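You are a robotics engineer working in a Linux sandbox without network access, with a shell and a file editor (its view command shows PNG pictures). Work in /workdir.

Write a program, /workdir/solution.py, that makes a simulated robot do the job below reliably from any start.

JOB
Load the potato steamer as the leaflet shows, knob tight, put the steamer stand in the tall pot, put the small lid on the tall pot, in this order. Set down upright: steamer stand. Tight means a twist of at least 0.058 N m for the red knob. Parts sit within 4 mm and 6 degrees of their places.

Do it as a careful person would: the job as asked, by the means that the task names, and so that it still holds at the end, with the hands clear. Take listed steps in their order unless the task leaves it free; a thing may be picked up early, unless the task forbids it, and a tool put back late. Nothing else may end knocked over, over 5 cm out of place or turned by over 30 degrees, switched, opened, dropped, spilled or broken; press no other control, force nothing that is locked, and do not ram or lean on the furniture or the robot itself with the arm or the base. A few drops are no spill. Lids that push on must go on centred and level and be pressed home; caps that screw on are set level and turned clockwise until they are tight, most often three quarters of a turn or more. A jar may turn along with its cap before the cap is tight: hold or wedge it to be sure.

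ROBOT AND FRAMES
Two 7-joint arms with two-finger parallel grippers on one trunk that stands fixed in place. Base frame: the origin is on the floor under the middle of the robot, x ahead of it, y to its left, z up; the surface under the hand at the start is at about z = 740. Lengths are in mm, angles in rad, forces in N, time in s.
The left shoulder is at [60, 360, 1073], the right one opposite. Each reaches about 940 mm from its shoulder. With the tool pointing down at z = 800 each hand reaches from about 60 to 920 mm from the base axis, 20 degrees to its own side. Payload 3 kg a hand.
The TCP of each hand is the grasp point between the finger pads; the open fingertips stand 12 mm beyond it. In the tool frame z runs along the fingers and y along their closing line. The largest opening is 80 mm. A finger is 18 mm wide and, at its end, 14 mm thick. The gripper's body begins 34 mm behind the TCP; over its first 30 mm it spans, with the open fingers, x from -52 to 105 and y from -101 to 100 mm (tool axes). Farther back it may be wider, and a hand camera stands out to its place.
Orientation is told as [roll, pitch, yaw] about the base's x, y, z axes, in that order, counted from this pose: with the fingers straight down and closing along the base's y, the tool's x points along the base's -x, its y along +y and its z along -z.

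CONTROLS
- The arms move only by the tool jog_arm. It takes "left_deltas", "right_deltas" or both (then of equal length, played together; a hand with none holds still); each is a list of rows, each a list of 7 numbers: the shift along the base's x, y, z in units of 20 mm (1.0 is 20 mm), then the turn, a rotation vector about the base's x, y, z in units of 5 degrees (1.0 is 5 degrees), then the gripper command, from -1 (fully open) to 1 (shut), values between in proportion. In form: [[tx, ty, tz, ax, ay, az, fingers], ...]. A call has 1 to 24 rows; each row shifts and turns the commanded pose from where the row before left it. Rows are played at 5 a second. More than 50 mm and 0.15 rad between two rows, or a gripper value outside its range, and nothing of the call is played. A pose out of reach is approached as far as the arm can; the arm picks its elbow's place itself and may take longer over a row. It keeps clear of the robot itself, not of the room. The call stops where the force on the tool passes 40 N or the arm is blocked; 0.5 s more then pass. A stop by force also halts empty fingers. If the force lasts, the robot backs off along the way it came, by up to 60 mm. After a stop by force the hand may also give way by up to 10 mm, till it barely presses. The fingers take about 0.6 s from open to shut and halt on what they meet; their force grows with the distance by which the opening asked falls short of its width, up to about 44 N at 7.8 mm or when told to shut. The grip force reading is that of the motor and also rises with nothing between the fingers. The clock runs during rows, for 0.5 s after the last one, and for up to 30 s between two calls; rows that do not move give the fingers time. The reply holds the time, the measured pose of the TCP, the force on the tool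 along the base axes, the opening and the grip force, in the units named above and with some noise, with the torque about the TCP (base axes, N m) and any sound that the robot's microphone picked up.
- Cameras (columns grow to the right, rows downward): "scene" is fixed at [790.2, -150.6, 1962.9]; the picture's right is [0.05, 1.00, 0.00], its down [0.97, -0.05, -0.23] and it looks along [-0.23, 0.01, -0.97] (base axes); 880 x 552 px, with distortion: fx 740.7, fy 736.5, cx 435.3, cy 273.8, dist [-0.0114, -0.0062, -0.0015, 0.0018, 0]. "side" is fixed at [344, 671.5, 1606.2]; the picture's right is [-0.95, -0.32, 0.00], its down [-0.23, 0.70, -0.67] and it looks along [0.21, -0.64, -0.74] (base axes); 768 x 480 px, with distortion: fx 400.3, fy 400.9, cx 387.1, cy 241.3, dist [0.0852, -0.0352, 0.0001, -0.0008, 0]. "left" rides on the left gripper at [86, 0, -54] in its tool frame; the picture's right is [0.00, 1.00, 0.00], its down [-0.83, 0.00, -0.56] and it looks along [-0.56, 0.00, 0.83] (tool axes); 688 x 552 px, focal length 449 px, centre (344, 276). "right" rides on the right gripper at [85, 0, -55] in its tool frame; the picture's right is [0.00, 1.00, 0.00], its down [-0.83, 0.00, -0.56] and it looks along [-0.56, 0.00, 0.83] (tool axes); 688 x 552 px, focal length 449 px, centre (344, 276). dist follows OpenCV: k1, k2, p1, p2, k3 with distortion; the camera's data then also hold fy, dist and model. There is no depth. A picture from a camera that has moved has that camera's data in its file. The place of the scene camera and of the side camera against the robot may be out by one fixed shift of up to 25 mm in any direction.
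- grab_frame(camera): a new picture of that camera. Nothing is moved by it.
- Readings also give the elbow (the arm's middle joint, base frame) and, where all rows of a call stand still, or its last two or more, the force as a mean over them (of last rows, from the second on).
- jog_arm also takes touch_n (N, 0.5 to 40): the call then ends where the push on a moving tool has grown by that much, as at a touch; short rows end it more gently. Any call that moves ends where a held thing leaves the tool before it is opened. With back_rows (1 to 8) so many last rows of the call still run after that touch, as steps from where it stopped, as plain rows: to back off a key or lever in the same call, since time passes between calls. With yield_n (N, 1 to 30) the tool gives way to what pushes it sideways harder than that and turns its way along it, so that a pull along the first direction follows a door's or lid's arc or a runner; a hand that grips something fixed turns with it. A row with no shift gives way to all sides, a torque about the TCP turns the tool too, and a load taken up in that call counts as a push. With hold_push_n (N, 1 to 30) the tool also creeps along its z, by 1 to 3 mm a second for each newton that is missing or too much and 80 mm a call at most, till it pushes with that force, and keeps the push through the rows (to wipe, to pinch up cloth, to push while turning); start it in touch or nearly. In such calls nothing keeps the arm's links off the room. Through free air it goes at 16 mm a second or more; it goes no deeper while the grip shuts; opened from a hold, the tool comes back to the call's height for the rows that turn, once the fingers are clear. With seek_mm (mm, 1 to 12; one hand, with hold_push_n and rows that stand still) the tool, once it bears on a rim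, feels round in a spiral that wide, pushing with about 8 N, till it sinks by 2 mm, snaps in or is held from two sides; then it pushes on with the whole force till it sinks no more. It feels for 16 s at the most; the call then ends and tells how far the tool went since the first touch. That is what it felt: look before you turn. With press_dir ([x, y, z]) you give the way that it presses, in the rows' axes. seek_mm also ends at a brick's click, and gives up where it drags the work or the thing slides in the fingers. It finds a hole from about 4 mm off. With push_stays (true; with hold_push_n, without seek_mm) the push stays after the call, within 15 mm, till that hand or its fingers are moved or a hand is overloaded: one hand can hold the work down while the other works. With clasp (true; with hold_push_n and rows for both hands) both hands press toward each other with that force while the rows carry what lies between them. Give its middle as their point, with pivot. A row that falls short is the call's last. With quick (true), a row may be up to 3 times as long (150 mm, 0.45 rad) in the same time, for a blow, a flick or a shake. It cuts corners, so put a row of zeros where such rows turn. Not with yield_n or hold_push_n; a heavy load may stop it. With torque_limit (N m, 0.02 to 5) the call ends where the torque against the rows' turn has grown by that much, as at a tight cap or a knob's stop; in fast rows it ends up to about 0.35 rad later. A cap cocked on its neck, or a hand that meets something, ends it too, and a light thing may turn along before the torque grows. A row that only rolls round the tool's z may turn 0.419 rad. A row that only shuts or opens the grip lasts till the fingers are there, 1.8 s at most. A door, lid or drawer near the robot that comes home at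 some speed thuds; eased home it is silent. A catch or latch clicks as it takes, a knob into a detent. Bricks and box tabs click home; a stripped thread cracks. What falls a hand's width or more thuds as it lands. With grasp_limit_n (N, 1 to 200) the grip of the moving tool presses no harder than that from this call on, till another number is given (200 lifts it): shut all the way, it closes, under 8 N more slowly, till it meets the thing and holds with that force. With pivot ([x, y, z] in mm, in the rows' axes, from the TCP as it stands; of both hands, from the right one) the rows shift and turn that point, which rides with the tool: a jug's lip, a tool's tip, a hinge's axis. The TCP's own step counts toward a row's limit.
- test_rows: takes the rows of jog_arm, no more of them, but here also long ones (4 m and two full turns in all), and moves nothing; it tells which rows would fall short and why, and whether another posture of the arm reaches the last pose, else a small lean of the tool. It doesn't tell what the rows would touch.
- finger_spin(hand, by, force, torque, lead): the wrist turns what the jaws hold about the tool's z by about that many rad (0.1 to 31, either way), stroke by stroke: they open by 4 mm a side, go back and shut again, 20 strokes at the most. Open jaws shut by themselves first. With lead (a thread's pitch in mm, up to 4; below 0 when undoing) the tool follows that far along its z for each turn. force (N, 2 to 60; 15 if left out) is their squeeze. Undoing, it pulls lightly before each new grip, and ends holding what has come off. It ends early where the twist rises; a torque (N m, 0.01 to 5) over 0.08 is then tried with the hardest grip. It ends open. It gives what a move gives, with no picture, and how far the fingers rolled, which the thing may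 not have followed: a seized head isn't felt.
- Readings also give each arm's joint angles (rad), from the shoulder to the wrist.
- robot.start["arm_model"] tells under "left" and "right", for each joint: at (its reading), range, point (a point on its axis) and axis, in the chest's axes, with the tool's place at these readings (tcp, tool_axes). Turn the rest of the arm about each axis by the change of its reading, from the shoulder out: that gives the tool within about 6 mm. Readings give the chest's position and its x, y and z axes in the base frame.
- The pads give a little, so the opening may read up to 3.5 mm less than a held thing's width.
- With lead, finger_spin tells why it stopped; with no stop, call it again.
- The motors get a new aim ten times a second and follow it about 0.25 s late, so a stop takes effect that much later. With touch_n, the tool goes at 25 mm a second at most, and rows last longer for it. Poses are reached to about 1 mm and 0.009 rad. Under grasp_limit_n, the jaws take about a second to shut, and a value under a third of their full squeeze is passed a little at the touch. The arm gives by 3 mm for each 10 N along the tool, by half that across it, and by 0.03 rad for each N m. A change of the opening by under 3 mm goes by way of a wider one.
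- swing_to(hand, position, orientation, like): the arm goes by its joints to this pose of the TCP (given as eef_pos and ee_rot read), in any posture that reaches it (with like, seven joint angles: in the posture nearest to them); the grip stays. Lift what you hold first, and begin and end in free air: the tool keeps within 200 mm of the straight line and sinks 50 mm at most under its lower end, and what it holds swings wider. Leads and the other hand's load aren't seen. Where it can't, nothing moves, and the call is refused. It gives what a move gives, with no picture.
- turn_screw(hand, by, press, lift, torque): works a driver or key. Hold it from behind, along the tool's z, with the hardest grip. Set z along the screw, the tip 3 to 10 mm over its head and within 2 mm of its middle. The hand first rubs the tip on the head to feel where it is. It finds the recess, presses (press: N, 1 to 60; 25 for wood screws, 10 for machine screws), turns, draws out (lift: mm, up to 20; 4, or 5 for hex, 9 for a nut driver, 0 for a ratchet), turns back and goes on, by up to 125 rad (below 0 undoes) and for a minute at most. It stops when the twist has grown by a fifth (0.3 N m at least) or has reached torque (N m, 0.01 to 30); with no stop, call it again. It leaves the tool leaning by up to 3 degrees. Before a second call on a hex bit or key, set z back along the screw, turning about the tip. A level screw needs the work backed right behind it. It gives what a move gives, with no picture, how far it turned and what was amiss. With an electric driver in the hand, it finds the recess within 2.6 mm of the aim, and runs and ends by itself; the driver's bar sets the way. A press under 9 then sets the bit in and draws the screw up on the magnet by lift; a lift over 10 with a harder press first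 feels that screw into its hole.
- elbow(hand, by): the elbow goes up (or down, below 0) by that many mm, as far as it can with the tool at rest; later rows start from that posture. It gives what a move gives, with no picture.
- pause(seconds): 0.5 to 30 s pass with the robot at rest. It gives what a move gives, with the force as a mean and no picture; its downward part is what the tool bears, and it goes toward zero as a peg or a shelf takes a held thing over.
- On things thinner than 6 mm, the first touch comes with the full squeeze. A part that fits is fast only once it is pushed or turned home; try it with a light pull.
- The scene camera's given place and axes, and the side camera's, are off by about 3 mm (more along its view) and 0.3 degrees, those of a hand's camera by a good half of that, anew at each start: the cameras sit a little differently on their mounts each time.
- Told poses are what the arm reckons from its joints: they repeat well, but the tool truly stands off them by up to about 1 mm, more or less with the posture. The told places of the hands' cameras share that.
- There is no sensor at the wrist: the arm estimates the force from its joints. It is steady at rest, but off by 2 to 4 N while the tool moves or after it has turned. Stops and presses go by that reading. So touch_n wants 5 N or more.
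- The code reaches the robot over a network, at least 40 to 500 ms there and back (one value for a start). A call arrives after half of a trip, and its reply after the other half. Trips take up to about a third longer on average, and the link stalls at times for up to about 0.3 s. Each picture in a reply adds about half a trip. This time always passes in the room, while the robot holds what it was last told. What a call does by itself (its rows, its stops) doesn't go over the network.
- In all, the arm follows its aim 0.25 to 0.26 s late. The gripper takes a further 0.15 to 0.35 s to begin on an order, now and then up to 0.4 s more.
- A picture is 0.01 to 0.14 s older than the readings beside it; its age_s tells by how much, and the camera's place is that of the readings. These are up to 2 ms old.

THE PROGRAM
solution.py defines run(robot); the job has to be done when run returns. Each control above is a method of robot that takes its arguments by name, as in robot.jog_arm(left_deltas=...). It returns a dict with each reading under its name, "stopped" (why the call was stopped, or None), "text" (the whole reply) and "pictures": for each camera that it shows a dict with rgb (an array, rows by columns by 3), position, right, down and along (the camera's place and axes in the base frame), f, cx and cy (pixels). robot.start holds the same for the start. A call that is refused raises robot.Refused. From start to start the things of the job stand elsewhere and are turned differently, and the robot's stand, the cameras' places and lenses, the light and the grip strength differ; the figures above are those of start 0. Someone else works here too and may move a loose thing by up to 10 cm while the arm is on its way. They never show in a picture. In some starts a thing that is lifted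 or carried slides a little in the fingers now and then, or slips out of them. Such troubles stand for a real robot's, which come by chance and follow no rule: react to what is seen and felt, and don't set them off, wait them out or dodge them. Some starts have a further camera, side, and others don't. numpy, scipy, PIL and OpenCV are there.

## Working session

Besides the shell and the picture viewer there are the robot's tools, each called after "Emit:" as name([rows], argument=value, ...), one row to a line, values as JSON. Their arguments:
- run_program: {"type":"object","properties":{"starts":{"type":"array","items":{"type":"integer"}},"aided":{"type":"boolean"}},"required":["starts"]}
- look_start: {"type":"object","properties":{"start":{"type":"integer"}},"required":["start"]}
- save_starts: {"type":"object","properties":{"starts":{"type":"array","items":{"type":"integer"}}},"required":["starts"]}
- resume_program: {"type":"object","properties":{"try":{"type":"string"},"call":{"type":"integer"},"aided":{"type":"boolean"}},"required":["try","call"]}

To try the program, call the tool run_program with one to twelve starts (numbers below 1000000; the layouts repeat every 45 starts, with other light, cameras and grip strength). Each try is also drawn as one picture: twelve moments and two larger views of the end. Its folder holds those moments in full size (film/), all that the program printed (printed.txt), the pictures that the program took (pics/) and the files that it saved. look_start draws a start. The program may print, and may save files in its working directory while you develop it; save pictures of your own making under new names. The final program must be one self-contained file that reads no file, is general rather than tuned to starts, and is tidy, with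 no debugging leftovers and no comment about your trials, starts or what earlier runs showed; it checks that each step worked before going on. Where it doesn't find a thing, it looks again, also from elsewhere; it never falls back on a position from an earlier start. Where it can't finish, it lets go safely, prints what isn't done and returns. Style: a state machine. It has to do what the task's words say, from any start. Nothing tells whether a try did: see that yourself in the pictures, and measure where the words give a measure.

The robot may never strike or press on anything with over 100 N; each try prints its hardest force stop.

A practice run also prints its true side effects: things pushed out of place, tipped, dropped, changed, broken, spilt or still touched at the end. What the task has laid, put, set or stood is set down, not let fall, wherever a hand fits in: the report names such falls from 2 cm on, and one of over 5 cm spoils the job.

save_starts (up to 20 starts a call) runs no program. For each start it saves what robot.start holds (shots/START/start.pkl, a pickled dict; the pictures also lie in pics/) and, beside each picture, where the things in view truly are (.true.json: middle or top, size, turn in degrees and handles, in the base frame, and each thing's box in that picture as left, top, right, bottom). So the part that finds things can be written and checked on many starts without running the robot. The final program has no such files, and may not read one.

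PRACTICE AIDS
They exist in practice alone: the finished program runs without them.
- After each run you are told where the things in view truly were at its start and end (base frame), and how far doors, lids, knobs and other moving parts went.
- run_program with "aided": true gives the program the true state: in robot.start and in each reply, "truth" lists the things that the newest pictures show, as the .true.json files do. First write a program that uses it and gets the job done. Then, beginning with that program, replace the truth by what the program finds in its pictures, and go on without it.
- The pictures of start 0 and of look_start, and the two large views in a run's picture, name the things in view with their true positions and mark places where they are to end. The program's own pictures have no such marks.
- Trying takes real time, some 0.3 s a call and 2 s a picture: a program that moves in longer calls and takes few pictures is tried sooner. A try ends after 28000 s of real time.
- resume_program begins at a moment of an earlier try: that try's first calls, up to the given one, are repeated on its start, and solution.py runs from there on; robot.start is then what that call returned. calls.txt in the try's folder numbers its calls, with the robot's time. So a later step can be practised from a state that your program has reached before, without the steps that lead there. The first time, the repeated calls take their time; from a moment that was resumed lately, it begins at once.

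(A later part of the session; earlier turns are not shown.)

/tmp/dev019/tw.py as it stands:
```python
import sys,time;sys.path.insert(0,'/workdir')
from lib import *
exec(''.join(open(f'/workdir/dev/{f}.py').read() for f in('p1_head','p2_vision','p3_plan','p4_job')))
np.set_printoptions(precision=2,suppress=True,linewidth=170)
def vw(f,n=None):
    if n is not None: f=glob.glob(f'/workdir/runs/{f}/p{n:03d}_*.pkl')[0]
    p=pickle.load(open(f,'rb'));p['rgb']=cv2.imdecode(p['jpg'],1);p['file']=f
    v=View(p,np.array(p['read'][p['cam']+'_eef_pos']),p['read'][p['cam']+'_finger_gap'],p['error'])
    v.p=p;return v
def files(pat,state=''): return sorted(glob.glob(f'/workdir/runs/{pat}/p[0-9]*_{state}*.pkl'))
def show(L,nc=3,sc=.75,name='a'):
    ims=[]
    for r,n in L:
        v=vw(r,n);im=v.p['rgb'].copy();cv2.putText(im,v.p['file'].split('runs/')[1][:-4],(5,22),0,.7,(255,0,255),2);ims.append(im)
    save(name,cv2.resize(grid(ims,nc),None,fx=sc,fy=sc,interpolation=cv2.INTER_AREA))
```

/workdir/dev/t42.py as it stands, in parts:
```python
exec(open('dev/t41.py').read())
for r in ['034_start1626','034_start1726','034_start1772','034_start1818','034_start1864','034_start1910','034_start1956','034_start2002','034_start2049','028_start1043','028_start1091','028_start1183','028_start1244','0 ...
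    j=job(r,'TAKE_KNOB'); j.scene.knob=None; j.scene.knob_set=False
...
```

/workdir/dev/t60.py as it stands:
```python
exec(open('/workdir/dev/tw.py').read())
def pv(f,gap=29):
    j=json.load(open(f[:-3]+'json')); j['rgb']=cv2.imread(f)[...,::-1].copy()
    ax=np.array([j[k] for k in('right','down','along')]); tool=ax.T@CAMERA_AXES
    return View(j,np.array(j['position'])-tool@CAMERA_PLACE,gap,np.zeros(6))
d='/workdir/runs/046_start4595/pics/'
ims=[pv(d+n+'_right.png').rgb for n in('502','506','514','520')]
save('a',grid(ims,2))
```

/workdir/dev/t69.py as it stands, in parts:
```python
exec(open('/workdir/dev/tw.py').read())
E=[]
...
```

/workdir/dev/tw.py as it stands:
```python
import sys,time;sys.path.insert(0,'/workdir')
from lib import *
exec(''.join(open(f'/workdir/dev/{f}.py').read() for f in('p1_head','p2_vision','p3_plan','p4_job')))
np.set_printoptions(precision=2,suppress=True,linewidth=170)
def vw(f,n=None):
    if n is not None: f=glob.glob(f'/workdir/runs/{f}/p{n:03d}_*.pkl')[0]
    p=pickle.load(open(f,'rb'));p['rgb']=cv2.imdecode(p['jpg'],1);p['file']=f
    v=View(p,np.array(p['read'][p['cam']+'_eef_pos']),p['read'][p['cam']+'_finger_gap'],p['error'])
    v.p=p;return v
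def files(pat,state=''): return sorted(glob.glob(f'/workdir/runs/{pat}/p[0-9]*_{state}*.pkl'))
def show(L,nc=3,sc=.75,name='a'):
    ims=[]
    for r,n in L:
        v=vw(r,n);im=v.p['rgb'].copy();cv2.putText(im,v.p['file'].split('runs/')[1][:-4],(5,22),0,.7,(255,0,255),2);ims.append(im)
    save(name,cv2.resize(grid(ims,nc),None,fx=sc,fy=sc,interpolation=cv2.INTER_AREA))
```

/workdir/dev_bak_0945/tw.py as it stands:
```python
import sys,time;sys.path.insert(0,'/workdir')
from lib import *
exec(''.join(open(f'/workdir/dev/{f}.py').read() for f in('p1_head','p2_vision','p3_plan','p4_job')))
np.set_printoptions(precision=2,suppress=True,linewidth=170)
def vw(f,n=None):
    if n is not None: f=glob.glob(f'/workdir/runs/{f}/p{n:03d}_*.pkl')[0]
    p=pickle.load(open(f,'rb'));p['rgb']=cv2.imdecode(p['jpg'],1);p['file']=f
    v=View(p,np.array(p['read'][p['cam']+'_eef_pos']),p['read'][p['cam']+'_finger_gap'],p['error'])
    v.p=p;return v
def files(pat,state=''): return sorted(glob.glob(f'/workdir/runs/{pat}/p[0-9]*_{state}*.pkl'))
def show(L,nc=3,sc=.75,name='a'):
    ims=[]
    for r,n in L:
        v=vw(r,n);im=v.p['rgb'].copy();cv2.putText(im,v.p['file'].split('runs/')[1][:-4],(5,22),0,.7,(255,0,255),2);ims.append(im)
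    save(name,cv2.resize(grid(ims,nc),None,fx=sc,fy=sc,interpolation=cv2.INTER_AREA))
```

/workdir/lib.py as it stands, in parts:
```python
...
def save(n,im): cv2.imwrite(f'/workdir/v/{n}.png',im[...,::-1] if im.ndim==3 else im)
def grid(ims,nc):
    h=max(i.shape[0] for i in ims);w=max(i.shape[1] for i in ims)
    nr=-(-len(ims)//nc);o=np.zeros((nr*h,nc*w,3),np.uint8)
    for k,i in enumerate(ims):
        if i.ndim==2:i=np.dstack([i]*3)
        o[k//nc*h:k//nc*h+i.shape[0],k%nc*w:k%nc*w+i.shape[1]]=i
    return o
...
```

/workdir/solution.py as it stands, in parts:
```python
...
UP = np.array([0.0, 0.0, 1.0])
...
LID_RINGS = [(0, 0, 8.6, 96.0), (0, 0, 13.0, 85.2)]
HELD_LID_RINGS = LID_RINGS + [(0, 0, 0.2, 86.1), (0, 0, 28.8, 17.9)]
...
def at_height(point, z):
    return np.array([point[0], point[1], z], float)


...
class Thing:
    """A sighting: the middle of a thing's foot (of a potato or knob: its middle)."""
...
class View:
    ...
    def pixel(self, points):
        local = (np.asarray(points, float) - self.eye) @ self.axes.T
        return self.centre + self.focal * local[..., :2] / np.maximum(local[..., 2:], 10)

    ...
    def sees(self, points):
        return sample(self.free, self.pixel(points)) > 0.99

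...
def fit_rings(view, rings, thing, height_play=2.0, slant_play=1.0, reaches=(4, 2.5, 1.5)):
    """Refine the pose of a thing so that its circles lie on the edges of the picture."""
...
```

Emit:
resume_program(try="052_start4601", call=487, aided=true)

```text
start 4601: the program ran to its end; ended at 923 s after 19 calls; force stops 0; side effects: steam lid is still touched; picture: runs/053_start4601/film.png
truly, at the start (base frame, mm): steamer stand middle [589.0, 89.0, 819.0], turned -178.0 degrees; steaming plate middle [542.0, 428.0, 765.0], turned -90.0 degrees; scrubbed potato middle [627.0, -18.0, 754.0], turned -159.0 degrees; scrubbed potato middle [608.0, -144.0, 758.0], turned -161.0 degrees; scrubbed potato middle [476.0, 5.0, 754.0], turned -174.0 degrees; steaming plate middle [542.0, 258.0, 765.0], turned -90.0 degrees; scrubbed potato middle [494.0, -65.0, 758.0], turned 36.0 degrees; scrubbed potato middle [468.0, -288.0, 754.0], turned 49.0 degrees; scrubbed potato middle [560.0, -270.0, 754.0], turned 123.0 degrees; steaming plate middle [702.0, 427.0, 765.0], turned -90.0 degrees; scrubbed potato middle [534.0, -183.0, 758.0], turned 66.0 degrees; scrubbed potato middle [798.0, 107.0, 754.0], turned 163.0 degrees; scrubbed potato middle [666.0, -298.0, 754.0], turned -62.0 degrees; red knob middle [743.0, 246.0, 757.0], turned 88.0 degrees; tall pot middle [641.0, -450.0, 824.0], turned -96.0 degrees; small lid middle [770.0, -140.0, 771.0], turned -90.0 degrees
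truly, at the end (base frame, mm): steamer stand middle [640.0, -449.0, 823.0], turned 132.0 degrees; steaming plate middle [640.0, -450.0, 827.0], turned 159.0 degrees; scrubbed potato middle [682.0, -443.0, 823.0], turned -111.0 degrees; scrubbed potato middle [613.0, -416.0, 781.0], turned -111.0 degrees; scrubbed potato middle [614.0, -418.0, 864.0], turned 145.0 degrees; steaming plate middle [641.0, -449.0, 785.0], turned 160.0 degrees; scrubbed potato middle [626.0, -490.0, 781.0], turned -15.0 degrees; scrubbed potato middle [684.0, -444.0, 864.0], turned 88.0 degrees; scrubbed potato middle [612.0, -419.0, 822.0], turned 163.0 degrees; steaming plate middle [641.0, -450.0, 869.0], turned 159.0 degrees; scrubbed potato middle [625.0, -492.0, 823.0], turned -79.0 degrees; scrubbed potato middle [683.0, -442.0, 781.0], turned -17.0 degrees; scrubbed potato middle [626.0, -491.0, 864.0], turned -174.0 degrees; red knob middle [640.0, -449.0, 903.0], turned 8.0 degrees; tall pot middle [641.0, -450.0, 824.0], turned -96.0 degrees; small lid middle [706.0, -301.0, 1056.0], turned -90.0 degrees
grip 913.1 [ 771.3 -140.5  801.7] (array([ 2.3, -0.5, 60.7]), 0) 41.0 24.9 None
0 914.2 [ 771.4 -140.8  858.6] (array([ 2.4,  0.2, 61.6]), 0) 41.0 25.0 None
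1 915.3 [ 771.2 -140.7  916.2] (array([ 2.2,  0.3, 61.2]), 0) 41.0 24.7 None
2 916.5 [ 770.9 -140.7  974.8] (array([ 1.9, -0.7, 61.8]), 0) 41.0 24.5 None
3 917.6 [ 771.  -140.7 1033.4] (array([ 2. , -0.7, 61.4]), 0) 41.0 24.5 None
4 918.7 [ 771.3 -140.6 1090.8] (array([ 2.3, -0.6, 60.8]), 0) 41.0 25.0 None
5 919.9 [ 755.5 -180.3 1090.5] (array([ 2.5, -0.3, 61.5]), 0) 41.0 24.9 None
6 921.0 [ 738.9 -220.7 1091.5] (array([ 1.9, -0.7, 61.5]), 0) 41.0 24.5 None
7 922.2 [ 722.8 -260.5 1091.1] (array([ 1.8,  0.5, 66.1]), 1) 40.0 22.0 None
8 923.3 [ 707.7 -301.1 1092. ] (array([ 1.7, -0.1, 66. ]), 1) 40.0 24.6 None
```

```bash
cd /workdir; cp final_v3.py solution.py; cat > dev/t76.py <<'E'
exec(open('/workdir/dev/t60.py').read().split("d='")[0])
L=[]
for f in files('0[2-4]*','TAKE_LID'):
    v=vw(f); T={t['name']:t for t in v.p['truth']}
    if 'small lid' in T and T['small lid']['centre'][2]<780: L.append((f,v,np.array(T['small lid']['centre'])-31*UP,T['small lid']['tilt']))
L.append(('/workdir/runs/4601',pv('/workdir/runs/052_start4601/pics/536_right.png',62),np.array([770,-140,740.]),0))
for name,rings,a,b in (('now',LID_RINGS,3,2),('skirt',HELD_LID_RINGS[:3],3,2),('mid',LID_RINGS,.7,1),('tight',LID_RINGS,.2,.1)):
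    E=[]
    for f,v,foot,tilt in L:
        if not v.sees(foot+57*UP): continue
        p=fit_rings(v,rings,Thing(at_height(foot,740)+(.7,-.5,0)),a,b); e=(p.place+31*(p.axes[:,2]-UP)-foot)
        if tilt or '4601' in f: print('  ',f[14:],e,p.slant,tilt,p.score)
        else: E.append(np.r_[e,p.slant,p.score])
    print(name,len(E),np.mean(E,0),np.std(E,0),np.abs(E).max(0))
E
python dev/t76.py
```

```text
   028_start900/p116_TAKE_LID.pkl [ 3.91 -0.66 -3.97] 5.175964736403361 4 0.489110523481461
   4601 [-0.1  -1.78  4.19] 0.4806043141502597 0 0.7147293090820312
now 74 [ 0.36 -0.17  0.82  0.45  0.73] [0.69 0.65 0.5  0.21 0.04] [1.86 2.29 2.16 0.93 0.8 ]
   028_start900/p116_TAKE_LID.pkl [ 4.09 -0.05 -3.79] 5.411112274529994 4 0.4832036557404891
   4601 [-0.3  -1.85  4.17] 0.6202345295812877 0 0.6396069907616649
skirt 74 [ 0.35 -0.19  0.83  0.47  0.65] [0.68 0.65 0.49 0.2  0.04] [1.61 2.38 2.09 0.96 0.7 ]
   028_start900/p116_TAKE_LID.pkl [ 1.72 -0.66 -7.42] 1.6595170025813955 4 0.4539581495082647
   4601 [0.62 0.43 1.01] 1.4603215068945339 0 0.5029184310162653
mid 74 [ 0.28 -0.13  0.49  0.28  0.73] [0.75 0.64 0.35 0.16 0.04] [2.27 2.37 1.54 0.7  0.8 ]
   028_start900/p116_TAKE_LID.pkl [-1.55 -0.04 -6.94] 0.013242463346134657 4 0.4161196398965032
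   4601 [ 3.05 -0.14  0.05] 0.00969469626964141 0 0.5335321734028478
tight 74 [0.34 0.12 0.09 0.01 0.71] [0.86 0.62 0.06 0.01 0.06] [2.62 2.27 0.2  0.03 0.8 ]
```

```bash
cd /workdir; cmp solution.py final_v3.py && echo same; wc -l solution.py; grep -n "LID_KNOB_MIDDLE" dev/p[1-4]*.py | cut -c1-170
for r in 034_start1864 036_start1680 036_start2395 026_start231; do echo == $r; sed -n '/== TAKE_LID/,$p' runs/$r/log.txt | grep -E "grip r|SET_LID|!!|move r.*(left the|gap 4)" | cut -c1-260 | head -8; done
cat > dev/t77.py <<'E'
exec(open('/workdir/dev/tw.py').read())
ims=[]
for r,n in (('044_start131',92),('043_start86',99),('036_start2395',103),('034_start1910',75)):
    v=vw(r,n); T={t['name']:t for t in v.p['truth']}; foot=np.array(T['small lid']['centre'])-31*UP
    im=cv2.resize(np.clip(v.rgb*1.6,0,255).astype(np.uint8),None,fx=2,fy=2,interpolation=cv2.INTER_CUBIC)
    side=v.tool[:,1]
    for z in range(30,70,5):
        for s in(-1,1):
            p=np.rint(2*v.pixel(foot+z*UP+s*20*side)+.5).astype(int); cv2.circle(im,tuple(p),2,(0,255,0),-1)
            if s>0: cv2.putText(im,str(z),tuple(p+(6,4)),0,.45,(0,255,255),1)
    print(r,v.tcp-foot); ims.append(im[560:1104,340:1040])
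save('a',grid(ims,2))
E
python dev/t77.py
```

```text
same
1847 solution.py
dev/p1_head.py:35:LID_RADIUS, LID_SINK, LID_KNOB_MIDDLE, LID_KNOB_WIDTH = 97.0, 7.0, 57.0, 39.0
dev/p2_vision.py:317:        if redness(ring_colour(view, foot + LID_KNOB_MIDDLE * UP, [17])) > 0.7:
dev/p3_plan.py:254:            ([self.lid], [(LID_RADIUS, 12), (75, 30), (LID_KNOB_WIDTH / 2, LID_KNOB_MIDDLE + 6)]),
dev/p4_job.py:797:        return Spot(foot + LID_KNOB_MIDDLE * UP, 3, 62, self.scene.posts(self.scene.lid))
dev/p4_job.py:803:        source = self.lid_spot(lid.place + LID_KNOB_MIDDLE * (lid.axes[:, 2] - UP))
== 034_start1864
 916.2    grip r 2 [ 770.  -190.3  800.5   -0.2    0.1   -0.3] F [-0.1, 0.0, -1.1] 0.07 gap 41.0 21.7 [17 52 -4 79  5 49 12]  
 916.2 == SET_LID (3, 0, True, True)
 918.4 !! the thing slipped out of the fingers
 918.4    move r 22 [ 769.6 -190.9  942.2   -0.1   -0.4   -0.3] F [-1.2, -0.9, -0.7] 0.06 gap 0.0 13.7 [17 40 -5 79  3 61 12] stopped in row 7 (right hand): the held thing left the tool; the commanded pose is now the measured one 
 982.8    grip r 2 [ 767.4 -190.8  801.3   -0.1    0.2   30. ] F [-2.7, 0.5, -0.6] -0.06 gap 41.0 21.8 [ 14  52   0  80   0  48 -17]  
 982.8 == SET_LID (3, 0, True, True)
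 988.1    move r 22 [ 664.5 -433.8 1062.     0.1    0.1   30. ] F [-1.9, 1.3, -5.1] -0.05 gap 41.0 22.5 [ -1  11  -6 106   1  63 -38]  
 991.5    move r 3 [ 665.9 -436.4  980.7    0.2   -0.5   30. ] F [-1.7, -1.8, -2.2] -0.04 gap 40.3 20.0 [ -2  16  -6 111   2  52 -39]  
== 036_start1680
1019.1 == SET_LID (3, 0, True, True)
1021.4 !! the thing slipped out of the fingers
1066.2 == SET_LID (3, 0, True, True)
== 036_start2395
1016.3 == SET_LID (3, 0, True, True)
== 026_start231
 772.1    grip r 2 [ 692.2 -156.4  801.1    0.2   10.1    0.3] F [1.5, -0.7, -0.3] 0.09 gap 40.9 26.6 [15 46  2 90  2 54 16]  
 772.1 == SET_LID (3, 0, True, True)
044_start131 [-1.5  1.8 60.4]
043_start86 [-2.3  3.7 60.3]
036_start2395 [ 0.2  1.  67. ]
034_start1910 [ 0.  -0.5 58.8]
```

View /workdir/v/a.png

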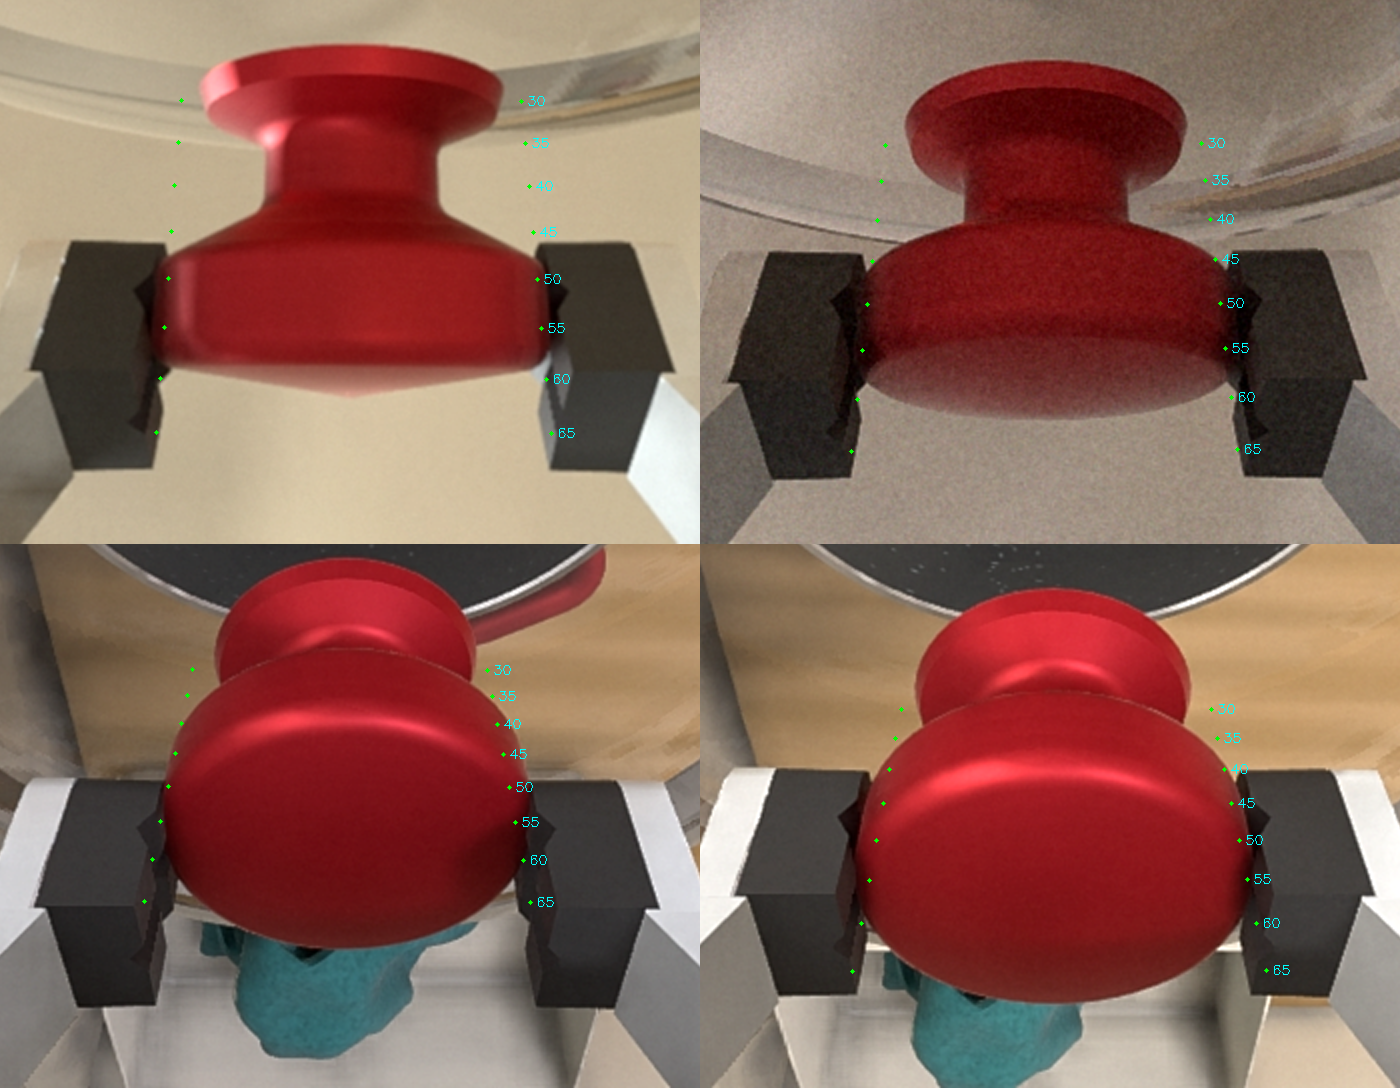

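```bash
cd /workdir && grep -n "LID_KNOB" dev/p*.py && sed -n 770,960p dev/p4_job.py
```

```text
dev/p1_head.py:35:LID_RADIUS, LID_SINK, LID_KNOB_MIDDLE, LID_KNOB_WIDTH = 97.0, 7.0, 57.0, 39.0
dev/p2_vision.py:317:        if redness(ring_colour(view, foot + LID_KNOB_MIDDLE * UP, [17])) > 0.7:
dev/p3_plan.py:254:            ([self.lid], [(LID_RADIUS, 12), (75, 30), (LID_KNOB_WIDTH / 2, LID_KNOB_MIDDLE + 6)]),
dev/p4_job.py:797:        return Spot(foot + LID_KNOB_MIDDLE * UP, 3, 62, self.scene.posts(self.scene.lid))
dev/p4_job.py:803:        source = self.lid_spot(lid.place + LID_KNOB_MIDDLE * (lid.axes[:, 2] - UP))
dev/p4_job.py:807:        self.take(self.scene.lid, "lid", self.plan_lid, find_lid, 130, LID_KNOB_WIDTH)
dev/p4_job.py:818:            view.hide(drum(view.tcp, LID_KNOB_WIDTH / 2 + 2.5, (-14, 4)))
dev/p4_job.py:820:            view.hide(drum(view.tcp, LID_KNOB_WIDTH / 2, (-32, 0)))
        """The load hides the pot from the hand that bears it, so the other hand looks."""
        scene, arms = self.scene, self.arms
        rim = scene.pot.place + POT_TOP * UP
        arms.travel("left", within_reach("left", pose_at(rim, -12, -75, CAMERA_PLACE + 600 * CAMERA_AXES[2])))
        view = arms.look("left")
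        self.park("left")
        view.hide(drum(arms.pose("right")[:3], PLATE_RADIUS, (-135, 0)))
        first_of(find_pot(view, scene.pot.place, 12), "pot")

    def inspect_pot(self):
        scene, view = self.scene, self.look_at_pot()
        scene.pot = first_of(find_pot(view, scene.pot.place, 20), "pot")
        scene.stand = first_of(find_full_stand(view, self.pot_floor(), 22), "stand")
        off, leaning = apart(scene.stand.place, scene.pot.place), scene.stand.slant > 5
        if (off > STAND_TOLERANCE or leaning) and self.may_touch_up("stand"):
            return State.CENTRE_STAND
        self.flaws["stand not upright in the middle of the pot"] = off > PLACE_LIMIT or leaning
        self.stand_in_pot = True
        return State.TAKE_LID

    def centre_stand(self):
        shift = self.pot_floor() - self.scene.stand.place
        self.lift_stand(lambda stand: stand.place + shift)
        self.arms.move({"right": [raised(self.plan.leave, 8)]}, 2)
        return self.set_stand_down()

    def lid_spot(self, foot):
        return Spot(foot + LID_KNOB_MIDDLE * UP, 3, 62, self.scene.posts(self.scene.lid))

    def lid_seat(self):
        return at_height(self.scene.pot.place, TABLE_Z + POT_TOP - LID_SINK)

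    def plan_lid(self, lid):
        source = self.lid_spot(lid.place + LID_KNOB_MIDDLE * (lid.axes[:, 2] - UP))
        return self.plan_transfer(source, self.lid_spot(self.lid_seat()), LID_TILTS, ["right"])

    def take_lid(self):
        self.take(self.scene.lid, "lid", self.plan_lid, find_lid, 130, LID_KNOB_WIDTH)
        return State.SET_LID

    def set_lid(self):
        """Set the lid down level. While it stops short, on the rim, look again and try a little aside."""
        scene, arms = self.scene, self.arms
        tilt, yaw = self.plan.leave[4:]
        lookout = pose_at(self.plan.leave[:3] + 100 * UP + 3 * min(tilt, 0) * heading(yaw), tilt, yaw)
        for aside in LID_SEARCH:
            arms.travel("right", lookout, LID_CARRY_Z, 30)
            view = arms.look("right")
            view.hide(drum(view.tcp, LID_KNOB_WIDTH / 2 + 2.5, (-14, 4)))
            lid = self.measure_held(view, "lid", HELD_LID_RINGS)
            view.hide(drum(view.tcp, LID_KNOB_WIDTH / 2, (-32, 0)))
            scene.pot = first_of(find_pot(view, scene.pot.place, 12), "pot")
            seated = self.held.pose_to_be(self.lid_seat() + turn("z", yaw) @ (*aside, 0), lid.yaw, yaw)
            short = self.lower(seated, 20, 5)
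            if short > 15:
                raise Setback("the lid met something over the pot")
            if short < 2:
                self.let_go(LID_CARRY_Z)
                scene.lid.place = self.lid_seat()
                return State.INSPECT_LID
        raise Setback("the lid does not sink into the pot")

    def inspect_lid(self):
        scene = self.scene
        scene.lid = first_of(find_lid(self.look_at_pot(), self.lid_seat(), 30), "lid")
        self.lid_on = np.linalg.norm(scene.lid.place - self.lid_seat()) < LID_TOLERANCE and scene.lid.slant < 2.5
        return State.TAKE_LID if not self.lid_on and self.may_touch_up("lid") else State.FINISH

    # ------------------------------------------------------------------ ending

    def recover(self):
        arms, hand = self.arms, self.hand
        self.use(hand)
        if arms.held_width[hand] and self.knob_tight == self.scene.knob_set:
            height = max(PLATE_CARRY_Z, STAND_CARRY_Z * self.knob_tight)
            arms.travel(hand, raised(self.plan.take, 60), height, 25)
            self.lower(self.plan.take, 40, 3)
        opening = arms.opening[hand] or min(arms.gap(hand) + 18, WIDE_OPEN)
        arms.let_go(hand, opening, np.clip(arms.pose(hand)[2] + 60, TRAVEL_Z, LID_CARRY_Z))
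        self.park(hand)
        return State.SURVEY

    def give_up(self):
        if self.arms.held_width[self.hand]:
            self.arms.feel(self.hand, at_z(self.arms.pose(self.hand), TABLE_Z), stride=5)
            self.let_go()

    def finish(self):
        undone = {f"{TIERS - self.scene.tiers} plate(s) not on the stand": self.scene.tiers < TIERS,
                  f"{self.potatoes_left()} potato(es) not loaded": self.potatoes_left(),
                  "knob not tight": not self.knob_tight, "stand not in the pot": not self.stand_in_pot,
                  "lid not seated on the pot": not self.lid_on, **self.flaws}
        left = [text for text, so in undone.items() if so]
        print(f"Not done: {', '.join(left)}." if left else "The steamer is loaded and in the pot, and the lid is on.")
        for hand in HANDS:
            self.park(hand)


def run(robot):
    Job(robot).run()
```

```bash
cd /workdir && cmp solution.py final_v3.py && sed -n 1,110p dev/p1_head.py
```

```text
"""Load the potato steamer, put it in the tall pot and put the lid on.

A state machine (class Job) runs the steps. Everything is found with the two hand
cameras (View and the find_* functions), and each grasp is chosen from many hand
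attitudes by reach and by clearance (the plan_* functions).
Lengths are in mm and angles in degrees, in the robot's base frame.
"""
from collections import Counter
from contextlib import suppress
from dataclasses import dataclass, field, replace
from enum import Enum
from functools import partial
from itertools import product

import cv2
import numpy as np
from scipy import ndimage
from scipy.optimize import least_squares
from scipy.spatial.transform import Rotation

HANDS = ("left", "right")
UP = np.array([0.0, 0.0, 1.0])

# Sizes of the things; heights count from a thing's foot.
TABLE_Z = 740.0
TRAY_FLOOR, TRAY_RIM = 4.0, 12.0
FOOT_RADIUS, BOSS_TOP, ROD_TOP, ROD_WIDTH = 60.0, 20.0, 159.0, 6.0
PLATE_RADIUS, PLATE_DISC, HUB_TOP, HUB_WIDTH = 72.5, 13.5, 42.0, 18.0
CUP_CIRCLE, CUP_RADIUS, CUP_SEAT = 43.0, 24.0, 16.5
POTATO_RADIUS, POTATO_MIDDLE = 15.5, 14.0
KNOB_WIDTH, KNOB_MIDDLE, KNOB_OUTLINE_MIDDLE, KNOB_REDNESS = 29.0, 14.5, 13.3, 0.6
KNOB_TRAVEL, THREAD_PITCH, TIGHT_TORQUE = 6.0, 1.0, 0.058
POT_RADIUS, POT_FLOOR, POT_TOP = 94.0, 4.0, 168.0
HANDLE_REACH, HANDLE_HEIGHT = 126.0, 146.0
LID_RADIUS, LID_SINK, LID_KNOB_MIDDLE, LID_KNOB_WIDTH = 97.0, 7.0, 57.0, 39.0
TIERS = 3

# Level circles that show as edges: x, y, height, radius.
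CUP_ANGLES = np.array([0.0, 120.0, 240.0])
CUP_RINGS = [(CUP_CIRCLE * np.cos(a), CUP_CIRCLE * np.sin(a), PLATE_DISC, CUP_RADIUS)
             for a in np.radians(CUP_ANGLES)]
HUB_RINGS = [(0, 0, HUB_TOP, HUB_WIDTH / 2), (0, 0, HUB_TOP, 3.6)]
PLATE_RINGS = [(0, 0, PLATE_DISC, PLATE_RADIUS)] + CUP_RINGS
STAND_RINGS = [(0, 0, 2.5, FOOT_RADIUS)]
POT_RINGS = [(0, 0, 166.0, 94.9), (0, 0, 164.5, 91.8)]
LID_RINGS = [(0, 0, 8.6, 96.0), (0, 0, 13.0, 85.2)]
HELD_LID_RINGS = LID_RINGS + [(0, 0, 0.2, 86.1), (0, 0, 28.8, 17.9)]

# The knob's neck and head, by their circles: height over the middle, radius.
KNOB_PARTS = [[(-13.3, 9.6), (-5, 9.6)], [(-5, 14.6), (9, 14.6), (13.3, 8)]]

# The hand, in tool axes. Pad edges run clockwise round the dark pad as the camera
# sees it, with y counted from the pad's face; the last two border on the white finger.
CAMERA_PLACE = np.array([85.0, 0.0, -54.1])
CAMERA_AXES = np.array([[0, 1, 0], [-0.8272, 0, -0.5619], [-0.5619, 0, 0.8272]])
PAD_EDGES = np.array([
    [[8.7, -8.0, 11.0], [8.7, -0.5, 11.0]],
    [[-8.7, 0.1, 2.0], [-8.7, 0.1, -3.5]],
    [[-8.7, -0.5, -4.2], [-8.7, -7.7, -4.2]],
    [[-7.0, -8.25, -4.2], [7.0, -7.85, -4.6]],
    [[8.7, -9.25, -3.5], [8.7, -9.25, 9.5]],
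])
PAD_EDGE_TRUST = np.array([1, 1, 1, 3, 3])


def turn(axis, degrees):
    return Rotation.from_euler(axis, degrees, degrees=True).as_matrix()


def heading(degrees):
    """Level unit vector(s) in the given direction."""
    a = np.radians(degrees)
    return np.stack([np.cos(a), np.sin(a), np.zeros_like(a)], axis=-1)


def unit(vector):
    return vector / np.linalg.norm(vector, axis=-1, keepdims=True)


def wrap(angle, period=360.0):
    return (angle + period / 2) % period - period / 2


def apart(a, b):
    """Level distance between points."""
    return np.linalg.norm(np.asarray(a)[..., :2] - np.asarray(b)[..., :2], axis=-1)


def at_height(point, z):
    return np.array([point[0], point[1], z], float)


def dot(a, b):
    return (a * b).sum(axis=-1, keepdims=True)


def tier_foot(tier):
    """Height of a plate's foot over the stand's foot; the lowest tier is 1."""
    return BOSS_TOP + (tier - 1) * HUB_TOP


def drum(foot, radius, heights, axes=np.eye(3)):
    """Points that span a cylinder."""
    return np.vstack([foot + (radius * heading(np.arange(0, 360, 15)) + height * UP) @ axes.T for height in heights])


class Setback(Exception):
    """A step did not go as it should have."""
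```

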